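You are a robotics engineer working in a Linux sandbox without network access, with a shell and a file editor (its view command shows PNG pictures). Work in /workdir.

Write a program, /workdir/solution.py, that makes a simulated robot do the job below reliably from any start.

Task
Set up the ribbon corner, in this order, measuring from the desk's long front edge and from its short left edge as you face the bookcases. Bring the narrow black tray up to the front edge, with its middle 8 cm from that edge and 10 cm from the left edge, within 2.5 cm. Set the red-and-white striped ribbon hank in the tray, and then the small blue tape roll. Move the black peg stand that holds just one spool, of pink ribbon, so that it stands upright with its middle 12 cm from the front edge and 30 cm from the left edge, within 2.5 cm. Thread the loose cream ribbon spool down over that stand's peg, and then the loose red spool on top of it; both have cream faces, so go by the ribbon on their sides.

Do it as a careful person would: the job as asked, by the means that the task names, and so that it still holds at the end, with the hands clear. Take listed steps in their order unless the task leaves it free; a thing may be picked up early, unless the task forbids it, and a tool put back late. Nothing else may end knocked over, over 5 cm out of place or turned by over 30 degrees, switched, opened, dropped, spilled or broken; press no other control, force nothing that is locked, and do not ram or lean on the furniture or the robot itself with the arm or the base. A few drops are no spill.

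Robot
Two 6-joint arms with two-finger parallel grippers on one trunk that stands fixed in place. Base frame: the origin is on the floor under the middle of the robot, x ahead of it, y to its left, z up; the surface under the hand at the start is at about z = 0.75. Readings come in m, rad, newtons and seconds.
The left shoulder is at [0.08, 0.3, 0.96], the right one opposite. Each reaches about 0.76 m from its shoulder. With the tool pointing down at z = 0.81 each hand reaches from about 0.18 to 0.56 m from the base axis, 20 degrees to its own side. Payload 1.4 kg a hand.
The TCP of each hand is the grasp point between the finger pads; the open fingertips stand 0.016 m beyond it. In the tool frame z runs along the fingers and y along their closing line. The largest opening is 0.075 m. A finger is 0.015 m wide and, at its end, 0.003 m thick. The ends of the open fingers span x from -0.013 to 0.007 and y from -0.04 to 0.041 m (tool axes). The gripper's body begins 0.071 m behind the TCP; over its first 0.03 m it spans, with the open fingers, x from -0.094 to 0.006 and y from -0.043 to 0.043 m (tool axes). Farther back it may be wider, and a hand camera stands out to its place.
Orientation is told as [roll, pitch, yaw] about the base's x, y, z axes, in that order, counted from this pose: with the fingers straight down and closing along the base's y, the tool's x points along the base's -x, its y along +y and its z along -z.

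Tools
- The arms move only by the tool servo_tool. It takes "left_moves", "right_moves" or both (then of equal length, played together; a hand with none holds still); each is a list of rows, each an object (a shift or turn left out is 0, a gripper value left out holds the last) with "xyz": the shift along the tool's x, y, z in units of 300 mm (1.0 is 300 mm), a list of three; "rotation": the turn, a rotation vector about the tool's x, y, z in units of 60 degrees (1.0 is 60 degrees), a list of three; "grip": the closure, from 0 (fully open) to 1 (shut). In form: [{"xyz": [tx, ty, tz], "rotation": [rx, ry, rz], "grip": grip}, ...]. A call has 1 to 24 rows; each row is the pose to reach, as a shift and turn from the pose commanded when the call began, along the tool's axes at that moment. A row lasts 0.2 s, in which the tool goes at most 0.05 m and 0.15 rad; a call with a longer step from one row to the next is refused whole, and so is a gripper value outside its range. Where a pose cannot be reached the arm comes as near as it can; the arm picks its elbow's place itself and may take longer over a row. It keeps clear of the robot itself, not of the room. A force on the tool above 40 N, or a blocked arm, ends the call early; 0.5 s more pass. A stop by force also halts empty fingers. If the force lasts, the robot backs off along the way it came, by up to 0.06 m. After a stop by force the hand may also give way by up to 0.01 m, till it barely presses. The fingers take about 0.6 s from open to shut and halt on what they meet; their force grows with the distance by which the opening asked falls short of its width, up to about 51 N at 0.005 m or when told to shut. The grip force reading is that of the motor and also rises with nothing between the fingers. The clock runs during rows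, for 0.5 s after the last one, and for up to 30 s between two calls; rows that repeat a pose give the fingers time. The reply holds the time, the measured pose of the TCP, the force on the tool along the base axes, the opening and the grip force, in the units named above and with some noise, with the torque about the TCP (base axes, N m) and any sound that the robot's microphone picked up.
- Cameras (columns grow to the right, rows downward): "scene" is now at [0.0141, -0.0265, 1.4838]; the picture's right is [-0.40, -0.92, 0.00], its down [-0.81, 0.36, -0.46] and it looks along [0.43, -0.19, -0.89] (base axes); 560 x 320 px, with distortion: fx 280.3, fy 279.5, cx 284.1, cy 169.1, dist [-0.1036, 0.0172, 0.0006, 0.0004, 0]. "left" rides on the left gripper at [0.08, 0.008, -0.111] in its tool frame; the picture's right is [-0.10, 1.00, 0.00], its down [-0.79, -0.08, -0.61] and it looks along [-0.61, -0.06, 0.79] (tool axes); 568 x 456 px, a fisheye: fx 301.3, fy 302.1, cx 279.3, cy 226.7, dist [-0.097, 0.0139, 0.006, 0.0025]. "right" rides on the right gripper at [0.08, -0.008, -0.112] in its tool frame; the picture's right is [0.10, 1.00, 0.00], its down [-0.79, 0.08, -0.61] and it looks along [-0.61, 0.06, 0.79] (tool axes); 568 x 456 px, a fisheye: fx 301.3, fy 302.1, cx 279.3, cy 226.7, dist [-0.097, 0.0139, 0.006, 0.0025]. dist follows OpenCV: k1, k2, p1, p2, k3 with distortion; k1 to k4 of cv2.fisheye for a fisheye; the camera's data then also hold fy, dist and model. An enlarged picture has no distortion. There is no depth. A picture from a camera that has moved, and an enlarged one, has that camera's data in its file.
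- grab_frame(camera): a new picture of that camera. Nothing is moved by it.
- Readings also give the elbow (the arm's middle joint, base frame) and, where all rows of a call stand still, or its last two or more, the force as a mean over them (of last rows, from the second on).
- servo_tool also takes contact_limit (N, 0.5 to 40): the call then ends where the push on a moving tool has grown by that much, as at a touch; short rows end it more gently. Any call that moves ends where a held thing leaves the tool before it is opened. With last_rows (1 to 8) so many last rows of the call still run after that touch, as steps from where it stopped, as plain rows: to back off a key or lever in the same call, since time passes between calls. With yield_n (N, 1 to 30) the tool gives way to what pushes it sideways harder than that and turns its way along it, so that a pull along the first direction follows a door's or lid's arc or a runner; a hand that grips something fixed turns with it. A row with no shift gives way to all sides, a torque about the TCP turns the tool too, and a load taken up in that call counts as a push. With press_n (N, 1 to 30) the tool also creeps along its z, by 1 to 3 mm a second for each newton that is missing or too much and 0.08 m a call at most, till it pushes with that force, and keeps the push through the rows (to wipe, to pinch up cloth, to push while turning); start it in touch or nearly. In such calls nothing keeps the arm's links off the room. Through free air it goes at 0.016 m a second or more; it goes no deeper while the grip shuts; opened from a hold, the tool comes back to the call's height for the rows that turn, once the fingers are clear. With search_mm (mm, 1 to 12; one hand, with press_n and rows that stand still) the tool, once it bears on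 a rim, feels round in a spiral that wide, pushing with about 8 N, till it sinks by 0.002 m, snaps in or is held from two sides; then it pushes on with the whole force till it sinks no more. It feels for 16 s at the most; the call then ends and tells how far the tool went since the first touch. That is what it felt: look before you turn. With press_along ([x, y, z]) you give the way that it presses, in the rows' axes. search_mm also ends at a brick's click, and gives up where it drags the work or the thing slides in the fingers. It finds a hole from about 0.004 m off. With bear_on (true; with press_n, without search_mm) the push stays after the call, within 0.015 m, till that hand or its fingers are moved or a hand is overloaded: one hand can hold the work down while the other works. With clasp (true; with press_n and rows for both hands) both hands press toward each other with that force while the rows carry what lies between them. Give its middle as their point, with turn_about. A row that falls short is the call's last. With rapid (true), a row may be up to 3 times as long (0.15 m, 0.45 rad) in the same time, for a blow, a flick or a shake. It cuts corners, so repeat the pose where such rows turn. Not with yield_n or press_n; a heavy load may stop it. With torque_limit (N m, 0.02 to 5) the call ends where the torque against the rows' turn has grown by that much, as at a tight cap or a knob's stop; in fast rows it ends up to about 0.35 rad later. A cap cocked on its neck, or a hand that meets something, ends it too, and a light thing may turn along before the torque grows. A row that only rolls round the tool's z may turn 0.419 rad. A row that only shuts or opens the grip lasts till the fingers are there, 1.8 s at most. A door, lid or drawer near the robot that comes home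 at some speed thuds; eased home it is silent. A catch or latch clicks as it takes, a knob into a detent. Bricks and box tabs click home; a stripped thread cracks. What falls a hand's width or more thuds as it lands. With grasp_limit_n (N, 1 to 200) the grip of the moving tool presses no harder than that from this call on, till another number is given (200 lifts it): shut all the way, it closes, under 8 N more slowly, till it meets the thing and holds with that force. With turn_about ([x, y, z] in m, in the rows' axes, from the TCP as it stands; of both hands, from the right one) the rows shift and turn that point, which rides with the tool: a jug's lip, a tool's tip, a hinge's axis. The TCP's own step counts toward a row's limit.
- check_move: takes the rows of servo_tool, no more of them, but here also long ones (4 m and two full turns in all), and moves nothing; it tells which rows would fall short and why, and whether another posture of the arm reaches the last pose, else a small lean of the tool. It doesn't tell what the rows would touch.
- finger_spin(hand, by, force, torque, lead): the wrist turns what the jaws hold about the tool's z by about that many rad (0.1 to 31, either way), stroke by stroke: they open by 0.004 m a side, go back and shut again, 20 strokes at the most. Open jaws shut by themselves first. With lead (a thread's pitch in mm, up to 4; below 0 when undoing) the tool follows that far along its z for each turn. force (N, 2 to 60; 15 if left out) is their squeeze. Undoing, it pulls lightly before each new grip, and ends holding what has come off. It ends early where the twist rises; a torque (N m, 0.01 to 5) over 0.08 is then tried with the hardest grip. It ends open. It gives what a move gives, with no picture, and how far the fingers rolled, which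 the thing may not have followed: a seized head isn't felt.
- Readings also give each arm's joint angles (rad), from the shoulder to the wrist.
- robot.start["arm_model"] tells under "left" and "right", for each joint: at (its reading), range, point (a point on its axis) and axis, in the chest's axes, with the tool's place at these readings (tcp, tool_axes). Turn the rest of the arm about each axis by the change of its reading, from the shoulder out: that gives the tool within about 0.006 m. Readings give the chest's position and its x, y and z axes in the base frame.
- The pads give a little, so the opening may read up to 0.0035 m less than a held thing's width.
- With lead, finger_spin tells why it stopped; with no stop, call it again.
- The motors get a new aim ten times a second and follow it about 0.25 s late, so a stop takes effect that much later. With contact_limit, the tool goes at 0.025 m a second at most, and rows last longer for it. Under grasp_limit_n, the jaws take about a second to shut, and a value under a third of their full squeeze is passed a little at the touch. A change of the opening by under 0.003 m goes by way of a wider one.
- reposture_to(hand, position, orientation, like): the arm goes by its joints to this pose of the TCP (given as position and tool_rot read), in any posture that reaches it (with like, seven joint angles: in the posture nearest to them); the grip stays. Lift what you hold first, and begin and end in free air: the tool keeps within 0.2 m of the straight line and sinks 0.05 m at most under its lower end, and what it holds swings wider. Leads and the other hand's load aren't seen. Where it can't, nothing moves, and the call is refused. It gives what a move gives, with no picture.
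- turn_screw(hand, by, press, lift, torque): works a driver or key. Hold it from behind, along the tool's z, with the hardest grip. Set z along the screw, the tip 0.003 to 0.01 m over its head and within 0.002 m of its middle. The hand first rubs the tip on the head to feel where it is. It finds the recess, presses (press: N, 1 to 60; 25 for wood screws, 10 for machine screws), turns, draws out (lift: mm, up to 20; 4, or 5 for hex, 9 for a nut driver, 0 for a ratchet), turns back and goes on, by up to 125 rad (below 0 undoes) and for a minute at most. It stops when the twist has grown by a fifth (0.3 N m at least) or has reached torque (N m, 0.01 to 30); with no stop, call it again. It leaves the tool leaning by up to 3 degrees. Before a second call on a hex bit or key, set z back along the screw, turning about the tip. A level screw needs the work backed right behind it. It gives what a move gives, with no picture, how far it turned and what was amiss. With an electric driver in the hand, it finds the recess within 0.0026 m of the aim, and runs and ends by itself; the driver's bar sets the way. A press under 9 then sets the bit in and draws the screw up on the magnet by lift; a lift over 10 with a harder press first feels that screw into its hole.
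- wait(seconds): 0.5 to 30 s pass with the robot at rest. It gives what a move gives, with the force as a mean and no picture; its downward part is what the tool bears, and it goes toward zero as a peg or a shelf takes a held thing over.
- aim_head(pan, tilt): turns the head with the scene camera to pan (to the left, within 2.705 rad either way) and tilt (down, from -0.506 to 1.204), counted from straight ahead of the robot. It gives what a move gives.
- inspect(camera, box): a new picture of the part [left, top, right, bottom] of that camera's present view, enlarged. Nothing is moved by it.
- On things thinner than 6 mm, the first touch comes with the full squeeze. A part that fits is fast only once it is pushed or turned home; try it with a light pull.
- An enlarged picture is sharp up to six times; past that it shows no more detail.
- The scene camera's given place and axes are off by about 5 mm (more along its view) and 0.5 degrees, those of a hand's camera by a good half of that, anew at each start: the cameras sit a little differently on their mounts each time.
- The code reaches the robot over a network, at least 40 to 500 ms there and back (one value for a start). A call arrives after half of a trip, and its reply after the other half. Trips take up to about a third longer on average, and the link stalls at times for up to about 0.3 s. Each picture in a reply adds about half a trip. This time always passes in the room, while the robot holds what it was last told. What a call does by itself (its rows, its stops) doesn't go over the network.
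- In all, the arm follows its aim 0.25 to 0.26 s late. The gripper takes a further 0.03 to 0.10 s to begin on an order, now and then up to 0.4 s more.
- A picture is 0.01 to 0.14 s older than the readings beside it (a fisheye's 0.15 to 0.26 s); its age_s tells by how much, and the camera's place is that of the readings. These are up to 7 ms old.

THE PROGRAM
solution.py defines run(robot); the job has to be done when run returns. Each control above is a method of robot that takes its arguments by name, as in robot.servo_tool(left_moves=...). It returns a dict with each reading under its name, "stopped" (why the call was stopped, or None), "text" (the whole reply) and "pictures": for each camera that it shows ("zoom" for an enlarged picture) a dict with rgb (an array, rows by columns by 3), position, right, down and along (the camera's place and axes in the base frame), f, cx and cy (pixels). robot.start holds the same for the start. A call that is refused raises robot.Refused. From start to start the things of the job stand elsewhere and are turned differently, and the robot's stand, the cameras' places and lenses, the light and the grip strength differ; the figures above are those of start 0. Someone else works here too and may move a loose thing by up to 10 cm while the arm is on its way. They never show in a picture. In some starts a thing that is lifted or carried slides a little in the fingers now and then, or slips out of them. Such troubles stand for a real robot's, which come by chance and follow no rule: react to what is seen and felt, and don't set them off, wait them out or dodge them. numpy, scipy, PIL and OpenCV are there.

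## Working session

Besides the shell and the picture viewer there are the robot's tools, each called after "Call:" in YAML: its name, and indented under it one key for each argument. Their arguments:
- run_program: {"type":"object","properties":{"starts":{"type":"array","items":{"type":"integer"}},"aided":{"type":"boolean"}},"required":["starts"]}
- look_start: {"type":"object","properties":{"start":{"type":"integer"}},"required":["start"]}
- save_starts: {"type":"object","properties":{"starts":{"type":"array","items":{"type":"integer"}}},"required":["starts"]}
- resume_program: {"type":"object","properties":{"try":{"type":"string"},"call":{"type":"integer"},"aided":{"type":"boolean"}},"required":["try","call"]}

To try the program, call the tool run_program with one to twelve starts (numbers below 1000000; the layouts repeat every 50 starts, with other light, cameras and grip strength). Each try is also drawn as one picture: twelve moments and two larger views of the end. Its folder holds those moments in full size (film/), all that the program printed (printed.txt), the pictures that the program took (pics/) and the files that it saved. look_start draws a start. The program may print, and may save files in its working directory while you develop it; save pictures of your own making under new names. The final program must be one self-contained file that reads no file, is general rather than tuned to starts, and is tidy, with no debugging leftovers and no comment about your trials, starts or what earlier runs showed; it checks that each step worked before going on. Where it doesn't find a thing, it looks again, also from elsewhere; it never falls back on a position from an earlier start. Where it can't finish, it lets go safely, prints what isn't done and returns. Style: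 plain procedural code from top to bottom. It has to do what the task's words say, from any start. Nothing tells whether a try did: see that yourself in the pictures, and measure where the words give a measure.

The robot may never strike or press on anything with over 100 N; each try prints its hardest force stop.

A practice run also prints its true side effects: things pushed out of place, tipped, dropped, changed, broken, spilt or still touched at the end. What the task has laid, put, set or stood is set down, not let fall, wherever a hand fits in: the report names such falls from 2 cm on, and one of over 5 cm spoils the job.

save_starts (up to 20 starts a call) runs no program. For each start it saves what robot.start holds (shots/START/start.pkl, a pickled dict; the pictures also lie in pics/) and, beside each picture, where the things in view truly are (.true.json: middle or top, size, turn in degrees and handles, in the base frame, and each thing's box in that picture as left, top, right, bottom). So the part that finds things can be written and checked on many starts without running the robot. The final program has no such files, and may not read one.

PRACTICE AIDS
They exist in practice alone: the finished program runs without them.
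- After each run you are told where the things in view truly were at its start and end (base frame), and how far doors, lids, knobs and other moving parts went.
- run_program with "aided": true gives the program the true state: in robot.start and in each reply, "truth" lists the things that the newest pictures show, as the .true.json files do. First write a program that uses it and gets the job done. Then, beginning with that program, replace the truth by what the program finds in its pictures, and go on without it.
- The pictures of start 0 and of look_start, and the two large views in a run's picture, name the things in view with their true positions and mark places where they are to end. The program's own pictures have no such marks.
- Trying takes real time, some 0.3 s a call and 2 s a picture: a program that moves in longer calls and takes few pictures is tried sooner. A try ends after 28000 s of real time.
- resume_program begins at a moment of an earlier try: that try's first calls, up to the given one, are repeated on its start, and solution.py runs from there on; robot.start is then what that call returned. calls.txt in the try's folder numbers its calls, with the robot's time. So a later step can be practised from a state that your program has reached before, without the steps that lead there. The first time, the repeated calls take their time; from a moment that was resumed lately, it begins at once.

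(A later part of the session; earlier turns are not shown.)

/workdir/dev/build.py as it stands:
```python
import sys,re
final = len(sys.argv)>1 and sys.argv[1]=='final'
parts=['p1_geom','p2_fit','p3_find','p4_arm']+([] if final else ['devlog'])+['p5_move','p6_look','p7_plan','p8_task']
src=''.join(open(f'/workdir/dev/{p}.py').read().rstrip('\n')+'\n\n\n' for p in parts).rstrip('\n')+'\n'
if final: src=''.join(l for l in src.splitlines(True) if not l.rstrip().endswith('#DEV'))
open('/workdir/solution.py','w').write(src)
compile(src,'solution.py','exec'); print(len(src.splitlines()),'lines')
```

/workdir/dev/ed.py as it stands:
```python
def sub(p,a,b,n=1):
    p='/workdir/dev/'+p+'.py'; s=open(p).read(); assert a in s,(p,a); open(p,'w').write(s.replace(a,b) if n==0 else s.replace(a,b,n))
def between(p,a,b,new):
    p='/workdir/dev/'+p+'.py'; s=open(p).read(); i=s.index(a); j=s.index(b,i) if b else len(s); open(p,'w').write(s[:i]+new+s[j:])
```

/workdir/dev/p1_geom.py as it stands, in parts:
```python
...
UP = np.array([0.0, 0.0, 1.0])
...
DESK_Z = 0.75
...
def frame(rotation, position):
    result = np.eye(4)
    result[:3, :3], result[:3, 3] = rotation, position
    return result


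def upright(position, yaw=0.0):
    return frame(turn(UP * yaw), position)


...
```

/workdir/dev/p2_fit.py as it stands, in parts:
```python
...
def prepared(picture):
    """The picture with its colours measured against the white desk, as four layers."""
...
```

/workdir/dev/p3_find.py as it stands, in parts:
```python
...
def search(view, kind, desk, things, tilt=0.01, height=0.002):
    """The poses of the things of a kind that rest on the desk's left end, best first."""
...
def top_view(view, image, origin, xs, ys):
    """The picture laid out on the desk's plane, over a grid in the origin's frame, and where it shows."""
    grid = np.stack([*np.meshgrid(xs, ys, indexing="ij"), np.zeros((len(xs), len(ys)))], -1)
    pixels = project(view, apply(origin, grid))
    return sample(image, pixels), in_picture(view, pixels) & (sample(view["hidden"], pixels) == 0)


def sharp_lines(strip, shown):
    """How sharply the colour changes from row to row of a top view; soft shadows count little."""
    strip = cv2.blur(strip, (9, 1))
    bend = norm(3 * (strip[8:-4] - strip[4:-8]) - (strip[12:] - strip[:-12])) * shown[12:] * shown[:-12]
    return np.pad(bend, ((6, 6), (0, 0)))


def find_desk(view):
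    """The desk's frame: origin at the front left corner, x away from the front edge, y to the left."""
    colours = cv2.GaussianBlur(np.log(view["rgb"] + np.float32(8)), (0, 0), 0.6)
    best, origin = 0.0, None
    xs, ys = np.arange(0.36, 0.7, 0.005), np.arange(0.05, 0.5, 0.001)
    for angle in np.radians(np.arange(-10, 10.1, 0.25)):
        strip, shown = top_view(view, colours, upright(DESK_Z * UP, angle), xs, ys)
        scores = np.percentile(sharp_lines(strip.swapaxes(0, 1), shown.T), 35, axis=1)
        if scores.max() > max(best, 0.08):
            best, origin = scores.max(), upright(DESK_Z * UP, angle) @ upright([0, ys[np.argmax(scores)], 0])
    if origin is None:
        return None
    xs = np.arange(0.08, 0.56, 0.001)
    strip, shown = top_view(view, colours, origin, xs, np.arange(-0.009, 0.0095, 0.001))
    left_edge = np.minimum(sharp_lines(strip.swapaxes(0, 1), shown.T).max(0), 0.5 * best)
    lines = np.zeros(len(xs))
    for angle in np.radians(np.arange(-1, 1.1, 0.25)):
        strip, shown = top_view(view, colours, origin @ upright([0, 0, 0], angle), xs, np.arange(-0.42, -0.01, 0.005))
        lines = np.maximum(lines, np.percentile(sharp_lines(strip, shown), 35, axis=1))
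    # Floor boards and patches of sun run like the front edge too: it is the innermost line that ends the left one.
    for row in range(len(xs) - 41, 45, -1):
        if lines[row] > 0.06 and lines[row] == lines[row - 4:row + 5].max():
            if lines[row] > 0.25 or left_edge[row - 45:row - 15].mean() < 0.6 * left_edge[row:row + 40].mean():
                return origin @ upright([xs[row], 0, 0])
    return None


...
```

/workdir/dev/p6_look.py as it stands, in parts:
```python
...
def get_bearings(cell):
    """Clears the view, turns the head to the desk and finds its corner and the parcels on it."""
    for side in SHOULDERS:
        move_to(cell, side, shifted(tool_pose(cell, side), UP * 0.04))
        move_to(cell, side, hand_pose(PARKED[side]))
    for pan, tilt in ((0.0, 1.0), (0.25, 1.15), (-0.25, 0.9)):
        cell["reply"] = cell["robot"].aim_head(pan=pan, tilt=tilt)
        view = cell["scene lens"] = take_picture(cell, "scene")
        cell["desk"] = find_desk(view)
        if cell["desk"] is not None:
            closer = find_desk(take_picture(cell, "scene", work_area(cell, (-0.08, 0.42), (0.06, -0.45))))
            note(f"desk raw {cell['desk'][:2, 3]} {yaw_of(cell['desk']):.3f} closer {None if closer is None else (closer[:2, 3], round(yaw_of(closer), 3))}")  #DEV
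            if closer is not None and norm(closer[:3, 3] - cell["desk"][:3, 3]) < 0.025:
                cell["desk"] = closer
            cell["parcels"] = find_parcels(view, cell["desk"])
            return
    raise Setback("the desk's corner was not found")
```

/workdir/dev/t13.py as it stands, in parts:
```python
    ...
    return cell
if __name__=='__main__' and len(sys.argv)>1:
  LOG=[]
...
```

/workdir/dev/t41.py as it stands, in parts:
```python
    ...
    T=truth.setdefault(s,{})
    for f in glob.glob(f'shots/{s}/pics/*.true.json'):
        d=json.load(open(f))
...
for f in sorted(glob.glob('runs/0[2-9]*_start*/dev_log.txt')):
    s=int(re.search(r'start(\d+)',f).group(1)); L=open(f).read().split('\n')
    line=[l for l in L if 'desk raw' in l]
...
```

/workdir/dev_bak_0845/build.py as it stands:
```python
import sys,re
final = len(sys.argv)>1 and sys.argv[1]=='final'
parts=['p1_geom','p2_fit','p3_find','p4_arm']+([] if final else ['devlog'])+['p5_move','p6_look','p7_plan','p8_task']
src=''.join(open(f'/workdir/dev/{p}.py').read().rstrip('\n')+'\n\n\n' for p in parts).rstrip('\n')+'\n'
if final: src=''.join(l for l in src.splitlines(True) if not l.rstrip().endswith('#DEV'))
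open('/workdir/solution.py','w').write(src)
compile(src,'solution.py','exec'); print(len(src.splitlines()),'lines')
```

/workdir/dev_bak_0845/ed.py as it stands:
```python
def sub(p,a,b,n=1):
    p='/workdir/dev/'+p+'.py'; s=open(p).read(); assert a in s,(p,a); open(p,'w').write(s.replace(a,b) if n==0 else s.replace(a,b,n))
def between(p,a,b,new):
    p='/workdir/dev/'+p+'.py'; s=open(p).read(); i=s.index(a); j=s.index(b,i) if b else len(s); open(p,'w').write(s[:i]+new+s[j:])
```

View /workdir/view/a.png

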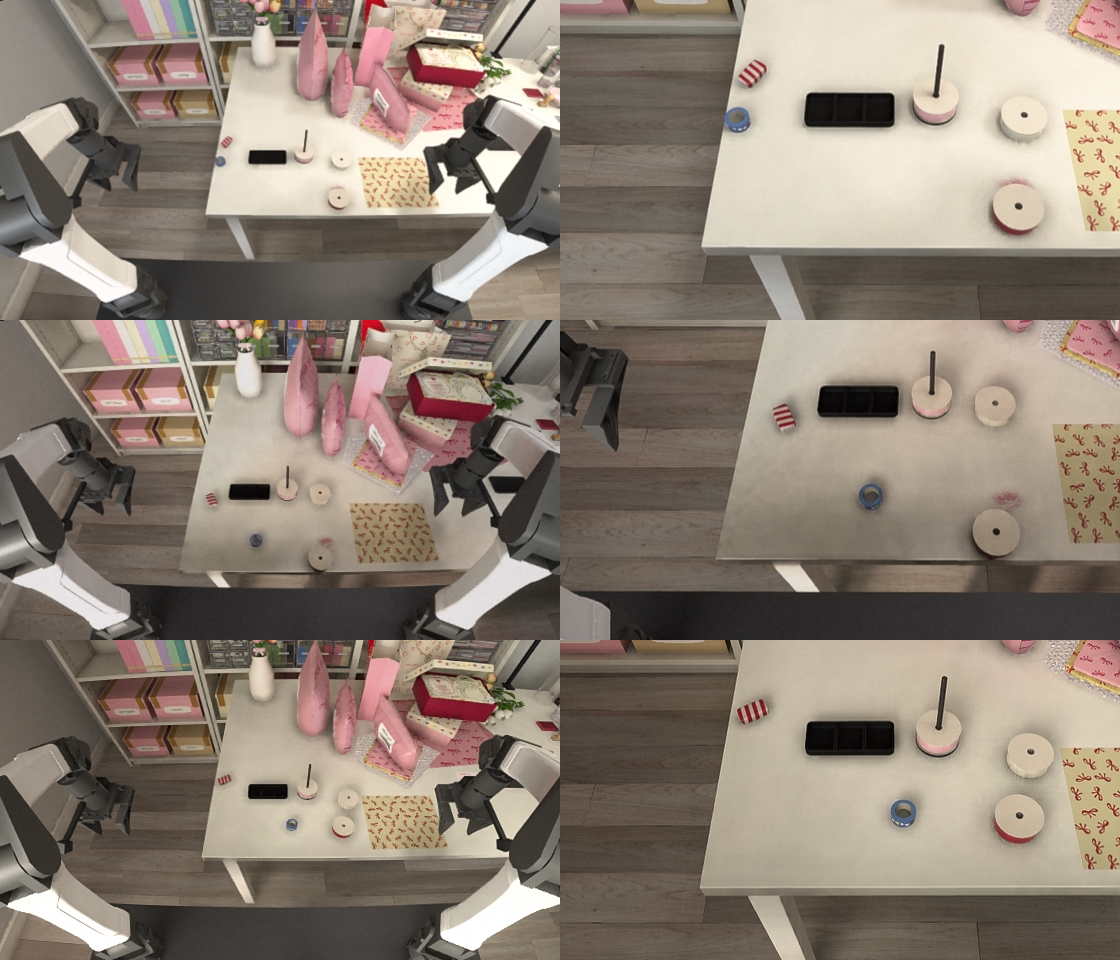

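```bash
cd /workdir && sed -n 1,162p dev/p1_geom.py | grep -n "def prepared" -A 22; cat runs/037_start81/pics/008_zoom.json | head -c 600; echo; grep -l "find_desk" dev/t*.py; cat dev/t3[0-9].py 2>/dev/null | grep -n "def load" -A 10 | head -30
```

```text
{"position": [0.0255, 0.0001, 1.4898], "right": [0.0013, -1.0, 0.0], "down": [-0.8418, -0.0011, -0.5397], "along": [0.5397, 0.0007, -0.8418], "f": 588.1, "cx": 328.5, "cy": 137.1, "age_s": 0.034}
dev/t4.py
dev/t9.py
```

```bash
cd /workdir && cat dev/t9.py | head -30; grep -n "def prepared" -A 24 dev/p*.py; cat runs/037_start81/pics/007_scene.json; ls -d runs/*_start* | wc -l
```

```text
for f in ('p1_geom','p2_fit','p3_find','tools'): exec(open(f'dev/{f}.py').read())
out=[]
for i in range(40):
    d=pickle.load(open(f'shots/{i}/start.pkl','rb')); T=json.load(open(f'shots/{i}/pics/000_scene.true.json'))['things']
    t0=time.time(); v=prepared(d['pictures']['scene']); D=find_desk(v)
    g=lambda n:[x for x in T if x['name']==n and 'centre' in x]
    dk=g('white packing desk')[0]; c=np.array([dk['centre'][0]-0.475,dk['centre'][1]+1.15])
    if D is None: print(i,'no desk'); continue
    s=f"{i:2d} desk {np.round((D[:2,3]-c)*1e3)} {np.degrees(turn_vector(D[:3,:3])[2]):.1f}"
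    F=search(v,'roll',c+[0,-0.6],c+[0.52,0.0],tilt=0.01,height=0.002)
    if not F: out.append(s+' no roll'); continue
    e=(apply(inverse(D),F[0][1][:3,3])[:2]-(g('washi tape roll')[0]['centre'][:2]-c))*1e3
    out.append(s+f' rel {np.round(e)}')
for i in range(0,len(out),3): print('   |   '.join(out[i:i+3]))
print(time.time()-t0)
dev/p2_fit.py:6:def prepared(picture):
dev/p2_fit.py-7-    """The picture with its colours measured against the white desk, as four layers."""
dev/p2_fit.py-8-    view = dict(picture)
dev/p2_fit.py-9-    rgb = cv2.GaussianBlur(picture["rgb"].astype(np.float32), (0, 0), 0.7)
dev/p2_fit.py-10-    thinned = rgb[::4, ::4].reshape(-1, 3)
dev/p2_fit.py-11-    light = thinned.mean(1)
dev/p2_fit.py-12-    bright = thinned[light >= 0.6 * np.percentile(light, 90)]
dev/p2_fit.py-13-    tint = bright / np.maximum(bright.mean(1, keepdims=True), 1.0)
dev/p2_fit.py-14-    plain = norm(tint - np.median(tint, axis=0))
dev/p2_fit.py-15-    view["white"] = np.maximum(np.median(bright[plain <= np.median(plain)], axis=0), 1.0)
dev/p2_fit.py-16-    r, g, b = np.moveaxis(rgb / view["white"], -1, 0)
dev/p2_fit.py-17-    view["light"] = ((r + g + b) / 3).astype(np.float32)
dev/p2_fit.py-18-    view["layers"] = np.stack([1 - view["light"], r - g, b - r, r - (g + b) / 2], -1).astype(np.float32)
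dev/p2_fit.py-19-    view["burnt out"] = cv2.erode((rgb[..., :2].min(-1) > 249).astype(np.uint8), np.ones((5, 5), np.uint8))
dev/p2_fit.py-20-    view["hidden"] = np.full(r.shape, view.get("model") == "fisheye", np.uint8)
dev/p2_fit.py-21-    cv2.circle(view["hidden"], (int(view["cx"]), int(view["cy"])), int(0.95 * min(view["f"], 1000)), 0, -1)
dev/p2_fit.py-22-    return view
dev/p2_fit.py-23-
dev/p2_fit.py-24-
dev/p2_fit.py-25-def edge_rows(points, outward, along, layer):
dev/p2_fit.py-26-    """One row for each edge point: its place, the way out of the coloured side, the edge's run."""
dev/p2_fit.py-27-    return np.column_stack([points, outward, along, np.full(len(points), layer)])
dev/p2_fit.py-28-
dev/p2_fit.py-29-
dev/p2_fit.py-30-def silhouette(vertices, eye, spacing, layer):
{"position": [0.0255, 0.0001, 1.4898], "right": [0.0013, -1.0, 0.0], "down": [-0.8418, -0.0011, -0.5397], "along": [0.5397, 0.0007, -0.8418], "f": 250.3, "cx": 284.1, "cy": 169.1, "fy": 249.6, "dist": [-0.1036, 0.0172, 0.0006, 0.0004, 0], "model": "radial", "age_s": 0.021}102
```

```bash
cd /workdir && cat > dev/t42.py <<'EOF'
for f in ('p1_geom','p2_fit','p3_find'): exec(open(f'dev/{f}.py').read())
import json,glob,re,pickle
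def load(p):
    d=json.load(open(p[:-4]+'.json')); d={k:(np.array(v) if isinstance(v,list) else v) for k,v in d.items()}
    d['rgb']=cv2.imread(p)[...,::-1].copy(); return d
truth={}
for s in range(40):
    for f in glob.glob(f'shots/{s}/pics/*.true.json'):
        d=json.load(open(f))
        for t in (d if isinstance(d,list) else d["things"]):
            if 'packing desk' in t['name']: truth[s]=np.array([t['centre'][0]-0.475,t['centre'][1]+1.15])
cases=[]
for r in sorted(glob.glob('runs/*_start*')):
    s=int(re.search(r'start(\d+)',r).group(1))
    for n in ('007_scene','008_zoom'):
        p=f'{r}/pics/{n}.png'
        if glob.glob(p) and s%50 in truth and (s,n) not in [(c[0],c[1]) for c in cases]: cases.append((s,n,p))
for s in range(40): cases.append((s,'shot',f'shots/{s}/pics/000_scene.png'))
if __name__=='__main__':
  out=[]
  for s,n,p in cases:
    view=prepared(load(p))
    colours = cv2.GaussianBlur(np.log(view["rgb"] + np.float32(8)), (0, 0), 0.6)
    best, origin = 0.0, None
    xs, ys = np.arange(0.36, 0.7, 0.005), np.arange(0.05, 0.5, 0.001)
    for angle in np.radians(np.arange(-10, 10.1, 0.25)):
        strip, shown = top_view(view, colours, upright(DESK_Z * UP, angle), xs, ys)
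        scores = np.percentile(sharp_lines(strip.swapaxes(0, 1), shown.T), 35, axis=1)
        if scores.max() > max(best, 0.08):
            best, origin = scores.max(), upright(DESK_Z * UP, angle) @ upright([0, ys[np.argmax(scores)], 0])
    if origin is None: print(s,n,'no left edge'); continue
    xs = np.arange(0.08, 0.56, 0.001)
    strip, shown = top_view(view, colours, origin, xs, np.arange(-0.009, 0.0095, 0.001))
    left_edge = np.minimum(sharp_lines(strip.swapaxes(0, 1), shown.T).max(0), 0.5 * best)
    S=[]
    for angle in np.radians(np.arange(-1, 1.1, 0.25)):
        strip, shown = top_view(view, colours, origin @ upright([0, 0, 0], angle), xs, np.arange(-0.42, -0.01, 0.005))
        S.append(sharp_lines(strip, shown))
    out.append(dict(s=s,n=n,origin=origin,left=left_edge,S=np.array(S,np.float32),true=truth[s%50],best=best))
  pickle.dump(out,open('/tmp/desk.pkl','wb')); print(len(out))
EOF
time python3 dev/t42.py && cat > dev/t43.py <<'EOF'
import pickle,numpy as np
np.set_printoptions(suppress=True,linewidth=160,precision=2)
D=pickle.load(open('/tmp/desk.pkl','rb')); xs=np.arange(0.08,0.56,0.001)
T,F=[],[]
for d in D:
    lines=np.percentile(d['S'],35,axis=2).max(0); low=np.percentile(d['S'],20,axis=2).max(0); le=d['left']
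    for row in range(len(xs)-41,45,-1):
        if lines[row]>0.06 and lines[row]==lines[row-4:row+5].max():
            x=(d['origin']@[xs[row],0,0,1])[0]; err=x-d['true'][0]
            near=le[row-45:row-15].mean()/le[row:row+40].mean(); far=le[max(row-100,0):row-15].mean()/le[row:row+40].mean()
            rec=(d['s'],{'007_scene':0,'008_zoom':1,'shot':2}[d['n']],err*1e3,lines[row],low[row-1:row+2].max(),near,far)
            if err>0.03: F.append(rec)
            elif err>-0.03: T.append(rec); 
            if err<0.03 and (lines[row]>0.25 or near<0.6): break
T,F=np.array(T),np.array(F)
print('false inner candidates',len(F)); print(F[np.argsort(-F[:,3])][:25])
print('true with the left edge going on'); print(T[T[:,5]>=0.55])
EOF
python3 dev/t43.py
```

```text
0 008_zoom no left edge
173
false inner candidates 26
[[ 25.     1.   234.66   0.5    0.08   1.     1.  ]
 [ 75.     1.   231.31   0.49   0.1    1.     1.  ]
 [ 25.     1.   229.66   0.48   0.07   1.     1.  ]
 [ 75.     1.   238.31   0.39   0.08   1.     1.  ]
 [ 81.     1.   189.     0.38   0.03   1.09   1.09]
 [ 81.     1.   183.     0.24   0.02   1.09   1.09]
 [ 29.     1.   263.22   0.18   0.05   1.41   1.41]
 [ 29.     1.   270.22   0.16   0.05   1.28   1.28]
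 [ 23.     1.   233.     0.15   0.02   1.     1.  ]
 [ 75.     0.   234.32   0.14   0.03   1.     1.  ]
 [ 75.     1.   249.31   0.14   0.06   1.     1.  ]
 [ 75.     0.   226.32   0.13   0.04   1.     1.  ]
 [ 25.     0.   234.65   0.1    0.03   1.     1.  ]
 [ 25.     0.   224.65   0.09   0.01   1.     1.  ]
 [ 25.     2.   234.32   0.09   0.01   1.     1.  ]
 [ 19.     1.   199.     0.09   0.03   1.     1.  ]
 [ 29.     0.   262.23   0.08   0.02   1.     1.  ]
 [ 19.     1.   210.     0.08   0.02   1.     1.  ]
 [ 25.     2.   223.32   0.08   0.01   1.     1.  ]
 [ 18.     1.   212.08   0.08   0.03   1.     1.  ]
 [ 75.     1.   256.31   0.08   0.04   1.     1.  ]
 [ 19.     1.   189.     0.07   0.02   1.     1.  ]
 [ 75.     0.   250.32   0.07   0.02   1.     1.  ]
 [ 69.     1.   190.82   0.07   0.02   1.     1.  ]
 [ 69.     1.   185.82   0.06   0.02   1.     1.  ]]
true with the left edge going on
[[ 30.     1.     6.71   1.73   1.6    0.61   0.48]
 [ 31.     0.     6.69   0.32   0.31   0.68   0.37]
 [ 84.     0.     1.86   0.42   0.35   0.77   0.44]
 [ 38.     0.    -7.27   0.48   0.34   1.02   0.69]
 [ 39.     1.   -12.1    1.64   1.36   0.87   0.97]
 [ 55.     0.     2.93   0.86   0.68   0.79   0.56]
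 [ 55.     1.     2.     2.39   2.22   0.7    0.48]
 [  4.     2.    -1.91   0.84   0.63   0.61   0.45]
 [ 12.     2.    -4.92   0.72   0.66   0.59   0.34]
 [ 14.     2.     3.     0.19   0.18   0.81   0.43]
 [ 20.     2.   -12.21   1.04   0.64   0.59   0.5 ]
 [ 23.     2.    -4.     0.94   0.45   1.32   0.74]
 [ 30.     2.     7.     0.66   0.54   0.59   0.52]
 [ 31.     2.     2.65   0.47   0.44   0.99   0.54]
 [ 39.     2.   -10.22   0.72   0.42   0.72   1.03]]
real	0m42.513s
user	0m41.832s
sys	0m0.460s
```

```bash
cd /workdir && cat > dev/t44.py <<'EOF'
import pickle,numpy as np
np.set_printoptions(suppress=True,linewidth=160,precision=2)
D=pickle.load(open('/tmp/desk.pkl','rb')); xs=np.arange(0.08,0.56,0.001)
def pick(d,p,thr):
    lines=np.percentile(d['S'],35,axis=2).max(0); low=np.percentile(d['S'],p,axis=2).max(0); le=d['left']
    for row in range(len(xs)-41,45,-1):
        if lines[row]>0.06 and lines[row]==lines[row-4:row+5].max():
            if low[row]>thr or le[row-45:row-15].mean()<0.6*le[row:row+40].mean():
                return 1e3*((d['origin']@[xs[row],0,0,1])[0]-d['true'][0])
    return np.nan
base=np.array([pick(d,35,0.25) for d in D])
print('base bad',[(d['s'],d['n'][-4:],round(e)if e==e else None) for d,e in zip(D,base) if not abs(e)<20])
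for p,thr in ((20,0.17),(20,0.14),(15,0.14),(15,0.12),(10,0.1)):
    e=np.array([pick(d,p,thr) for d in D])
    print(p,thr,[(d['s'],d['n'][-4:],np.round(a),np.round(b)) for d,a,b in zip(D,base,e) if not abs(a-b)<1 and not (a!=a and b!=b)])
EOF
python3 dev/t44.py | sed 's/np.float64//g'
```

```text
base bad [(25, 'zoom', 235), (75, 'zoom', 238), (81, 'zoom', 189)]
20 0.17 [(25, 'zoom', (235.0), (-7.0)), (75, 'zoom', (238.0), (-4.0)), (81, 'zoom', (189.0), (-2.0)), (14, 'shot', (-13.0), (3.0))]
20 0.14 [(25, 'zoom', (235.0), (-7.0)), (75, 'zoom', (238.0), (-4.0)), (81, 'zoom', (189.0), (-2.0)), (14, 'shot', (-13.0), (3.0))]
15 0.14 [(25, 'zoom', (235.0), (-7.0)), (75, 'zoom', (238.0), (-4.0)), (81, 'zoom', (189.0), (-2.0)), (14, 'shot', (-13.0), (3.0))]
15 0.12 [(25, 'zoom', (235.0), (-7.0)), (75, 'zoom', (238.0), (-4.0)), (81, 'zoom', (189.0), (-2.0)), (14, 'shot', (-13.0), (3.0))]
10 0.1 [(25, 'zoom', (235.0), (-7.0)), (75, 'zoom', (238.0), (-4.0)), (81, 'zoom', (189.0), (-2.0)), (14, 'shot', (-13.0), (3.0))]
```

```bash
cd /workdir && cat > /tmp/e.py <<'EOF'
exec(open('dev/ed.py').read())
sub('p3_find', """    lines = np.zeros(len(xs))
""", """    lines, unbroken = strengths = np.zeros((2, len(xs)))
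""")
sub('p3_find', """        lines = np.maximum(lines, np.percentile(sharp_lines(strip, shown), 35, axis=1))
    # Floor boards and patches of sun run like the front edge too: it is the innermost line that ends the left one.
""", """        strengths[:] = np.maximum(strengths, np.percentile(sharp_lines(strip, shown), (35, 15), axis=1))
    # Floor boards, patches of sun and rows of things run like the front edge too:
    # it is the innermost line that is unbroken or ends the left edge.
""")
sub('p3_find', "if lines[row] > 0.25 or left_edge", "if unbroken[row] > 0.14 or left_edge")
sub('p6_look', """                cell["desk"] = closer
""", """                cell["desk"] = frame(closer[:3, :3], (closer + cell["desk"])[:3, 3] / 2)
""")
EOF
python3 /tmp/e.py && python3 - <<'EOF'
import re
src=open('dev/t42.py').read().split("if __name__")[0]
exec(src)
errs=[]
for s,n,p in cases:
    D=find_desk(prepared(load(p)))
    if D is None: print(s,n,'none'); continue
    errs.append((s,n,*np.round(1e3*(D[:2,3]-truth[s%50]))))
print(len(errs), sorted(errs,key=lambda e:-max(abs(e[2]),abs(e[3])))[:5])
EOF
python3 dev/build.py && python3 dev/lint.py
```

```text
0 008_zoom none
173 [(70, '008_zoom', np.float64(-19.0), np.float64(-8.0)), (9, '008_zoom', np.float64(-1.0), np.float64(-16.0)), (70, '007_scene', np.float64(-16.0), np.float64(-8.0)), (12, '007_scene', np.float64(-15.0), np.float64(9.0)), (9, 'shot', np.float64(-1.0), np.float64(-15.0))]
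1791 lines
undefined snap {'pickle'}
unused local learn_mount {'eye'}
unused local compartment_cost {'side'}
unused local threading_cost {'width'}
1791 lines; longest 248 over120 13
```

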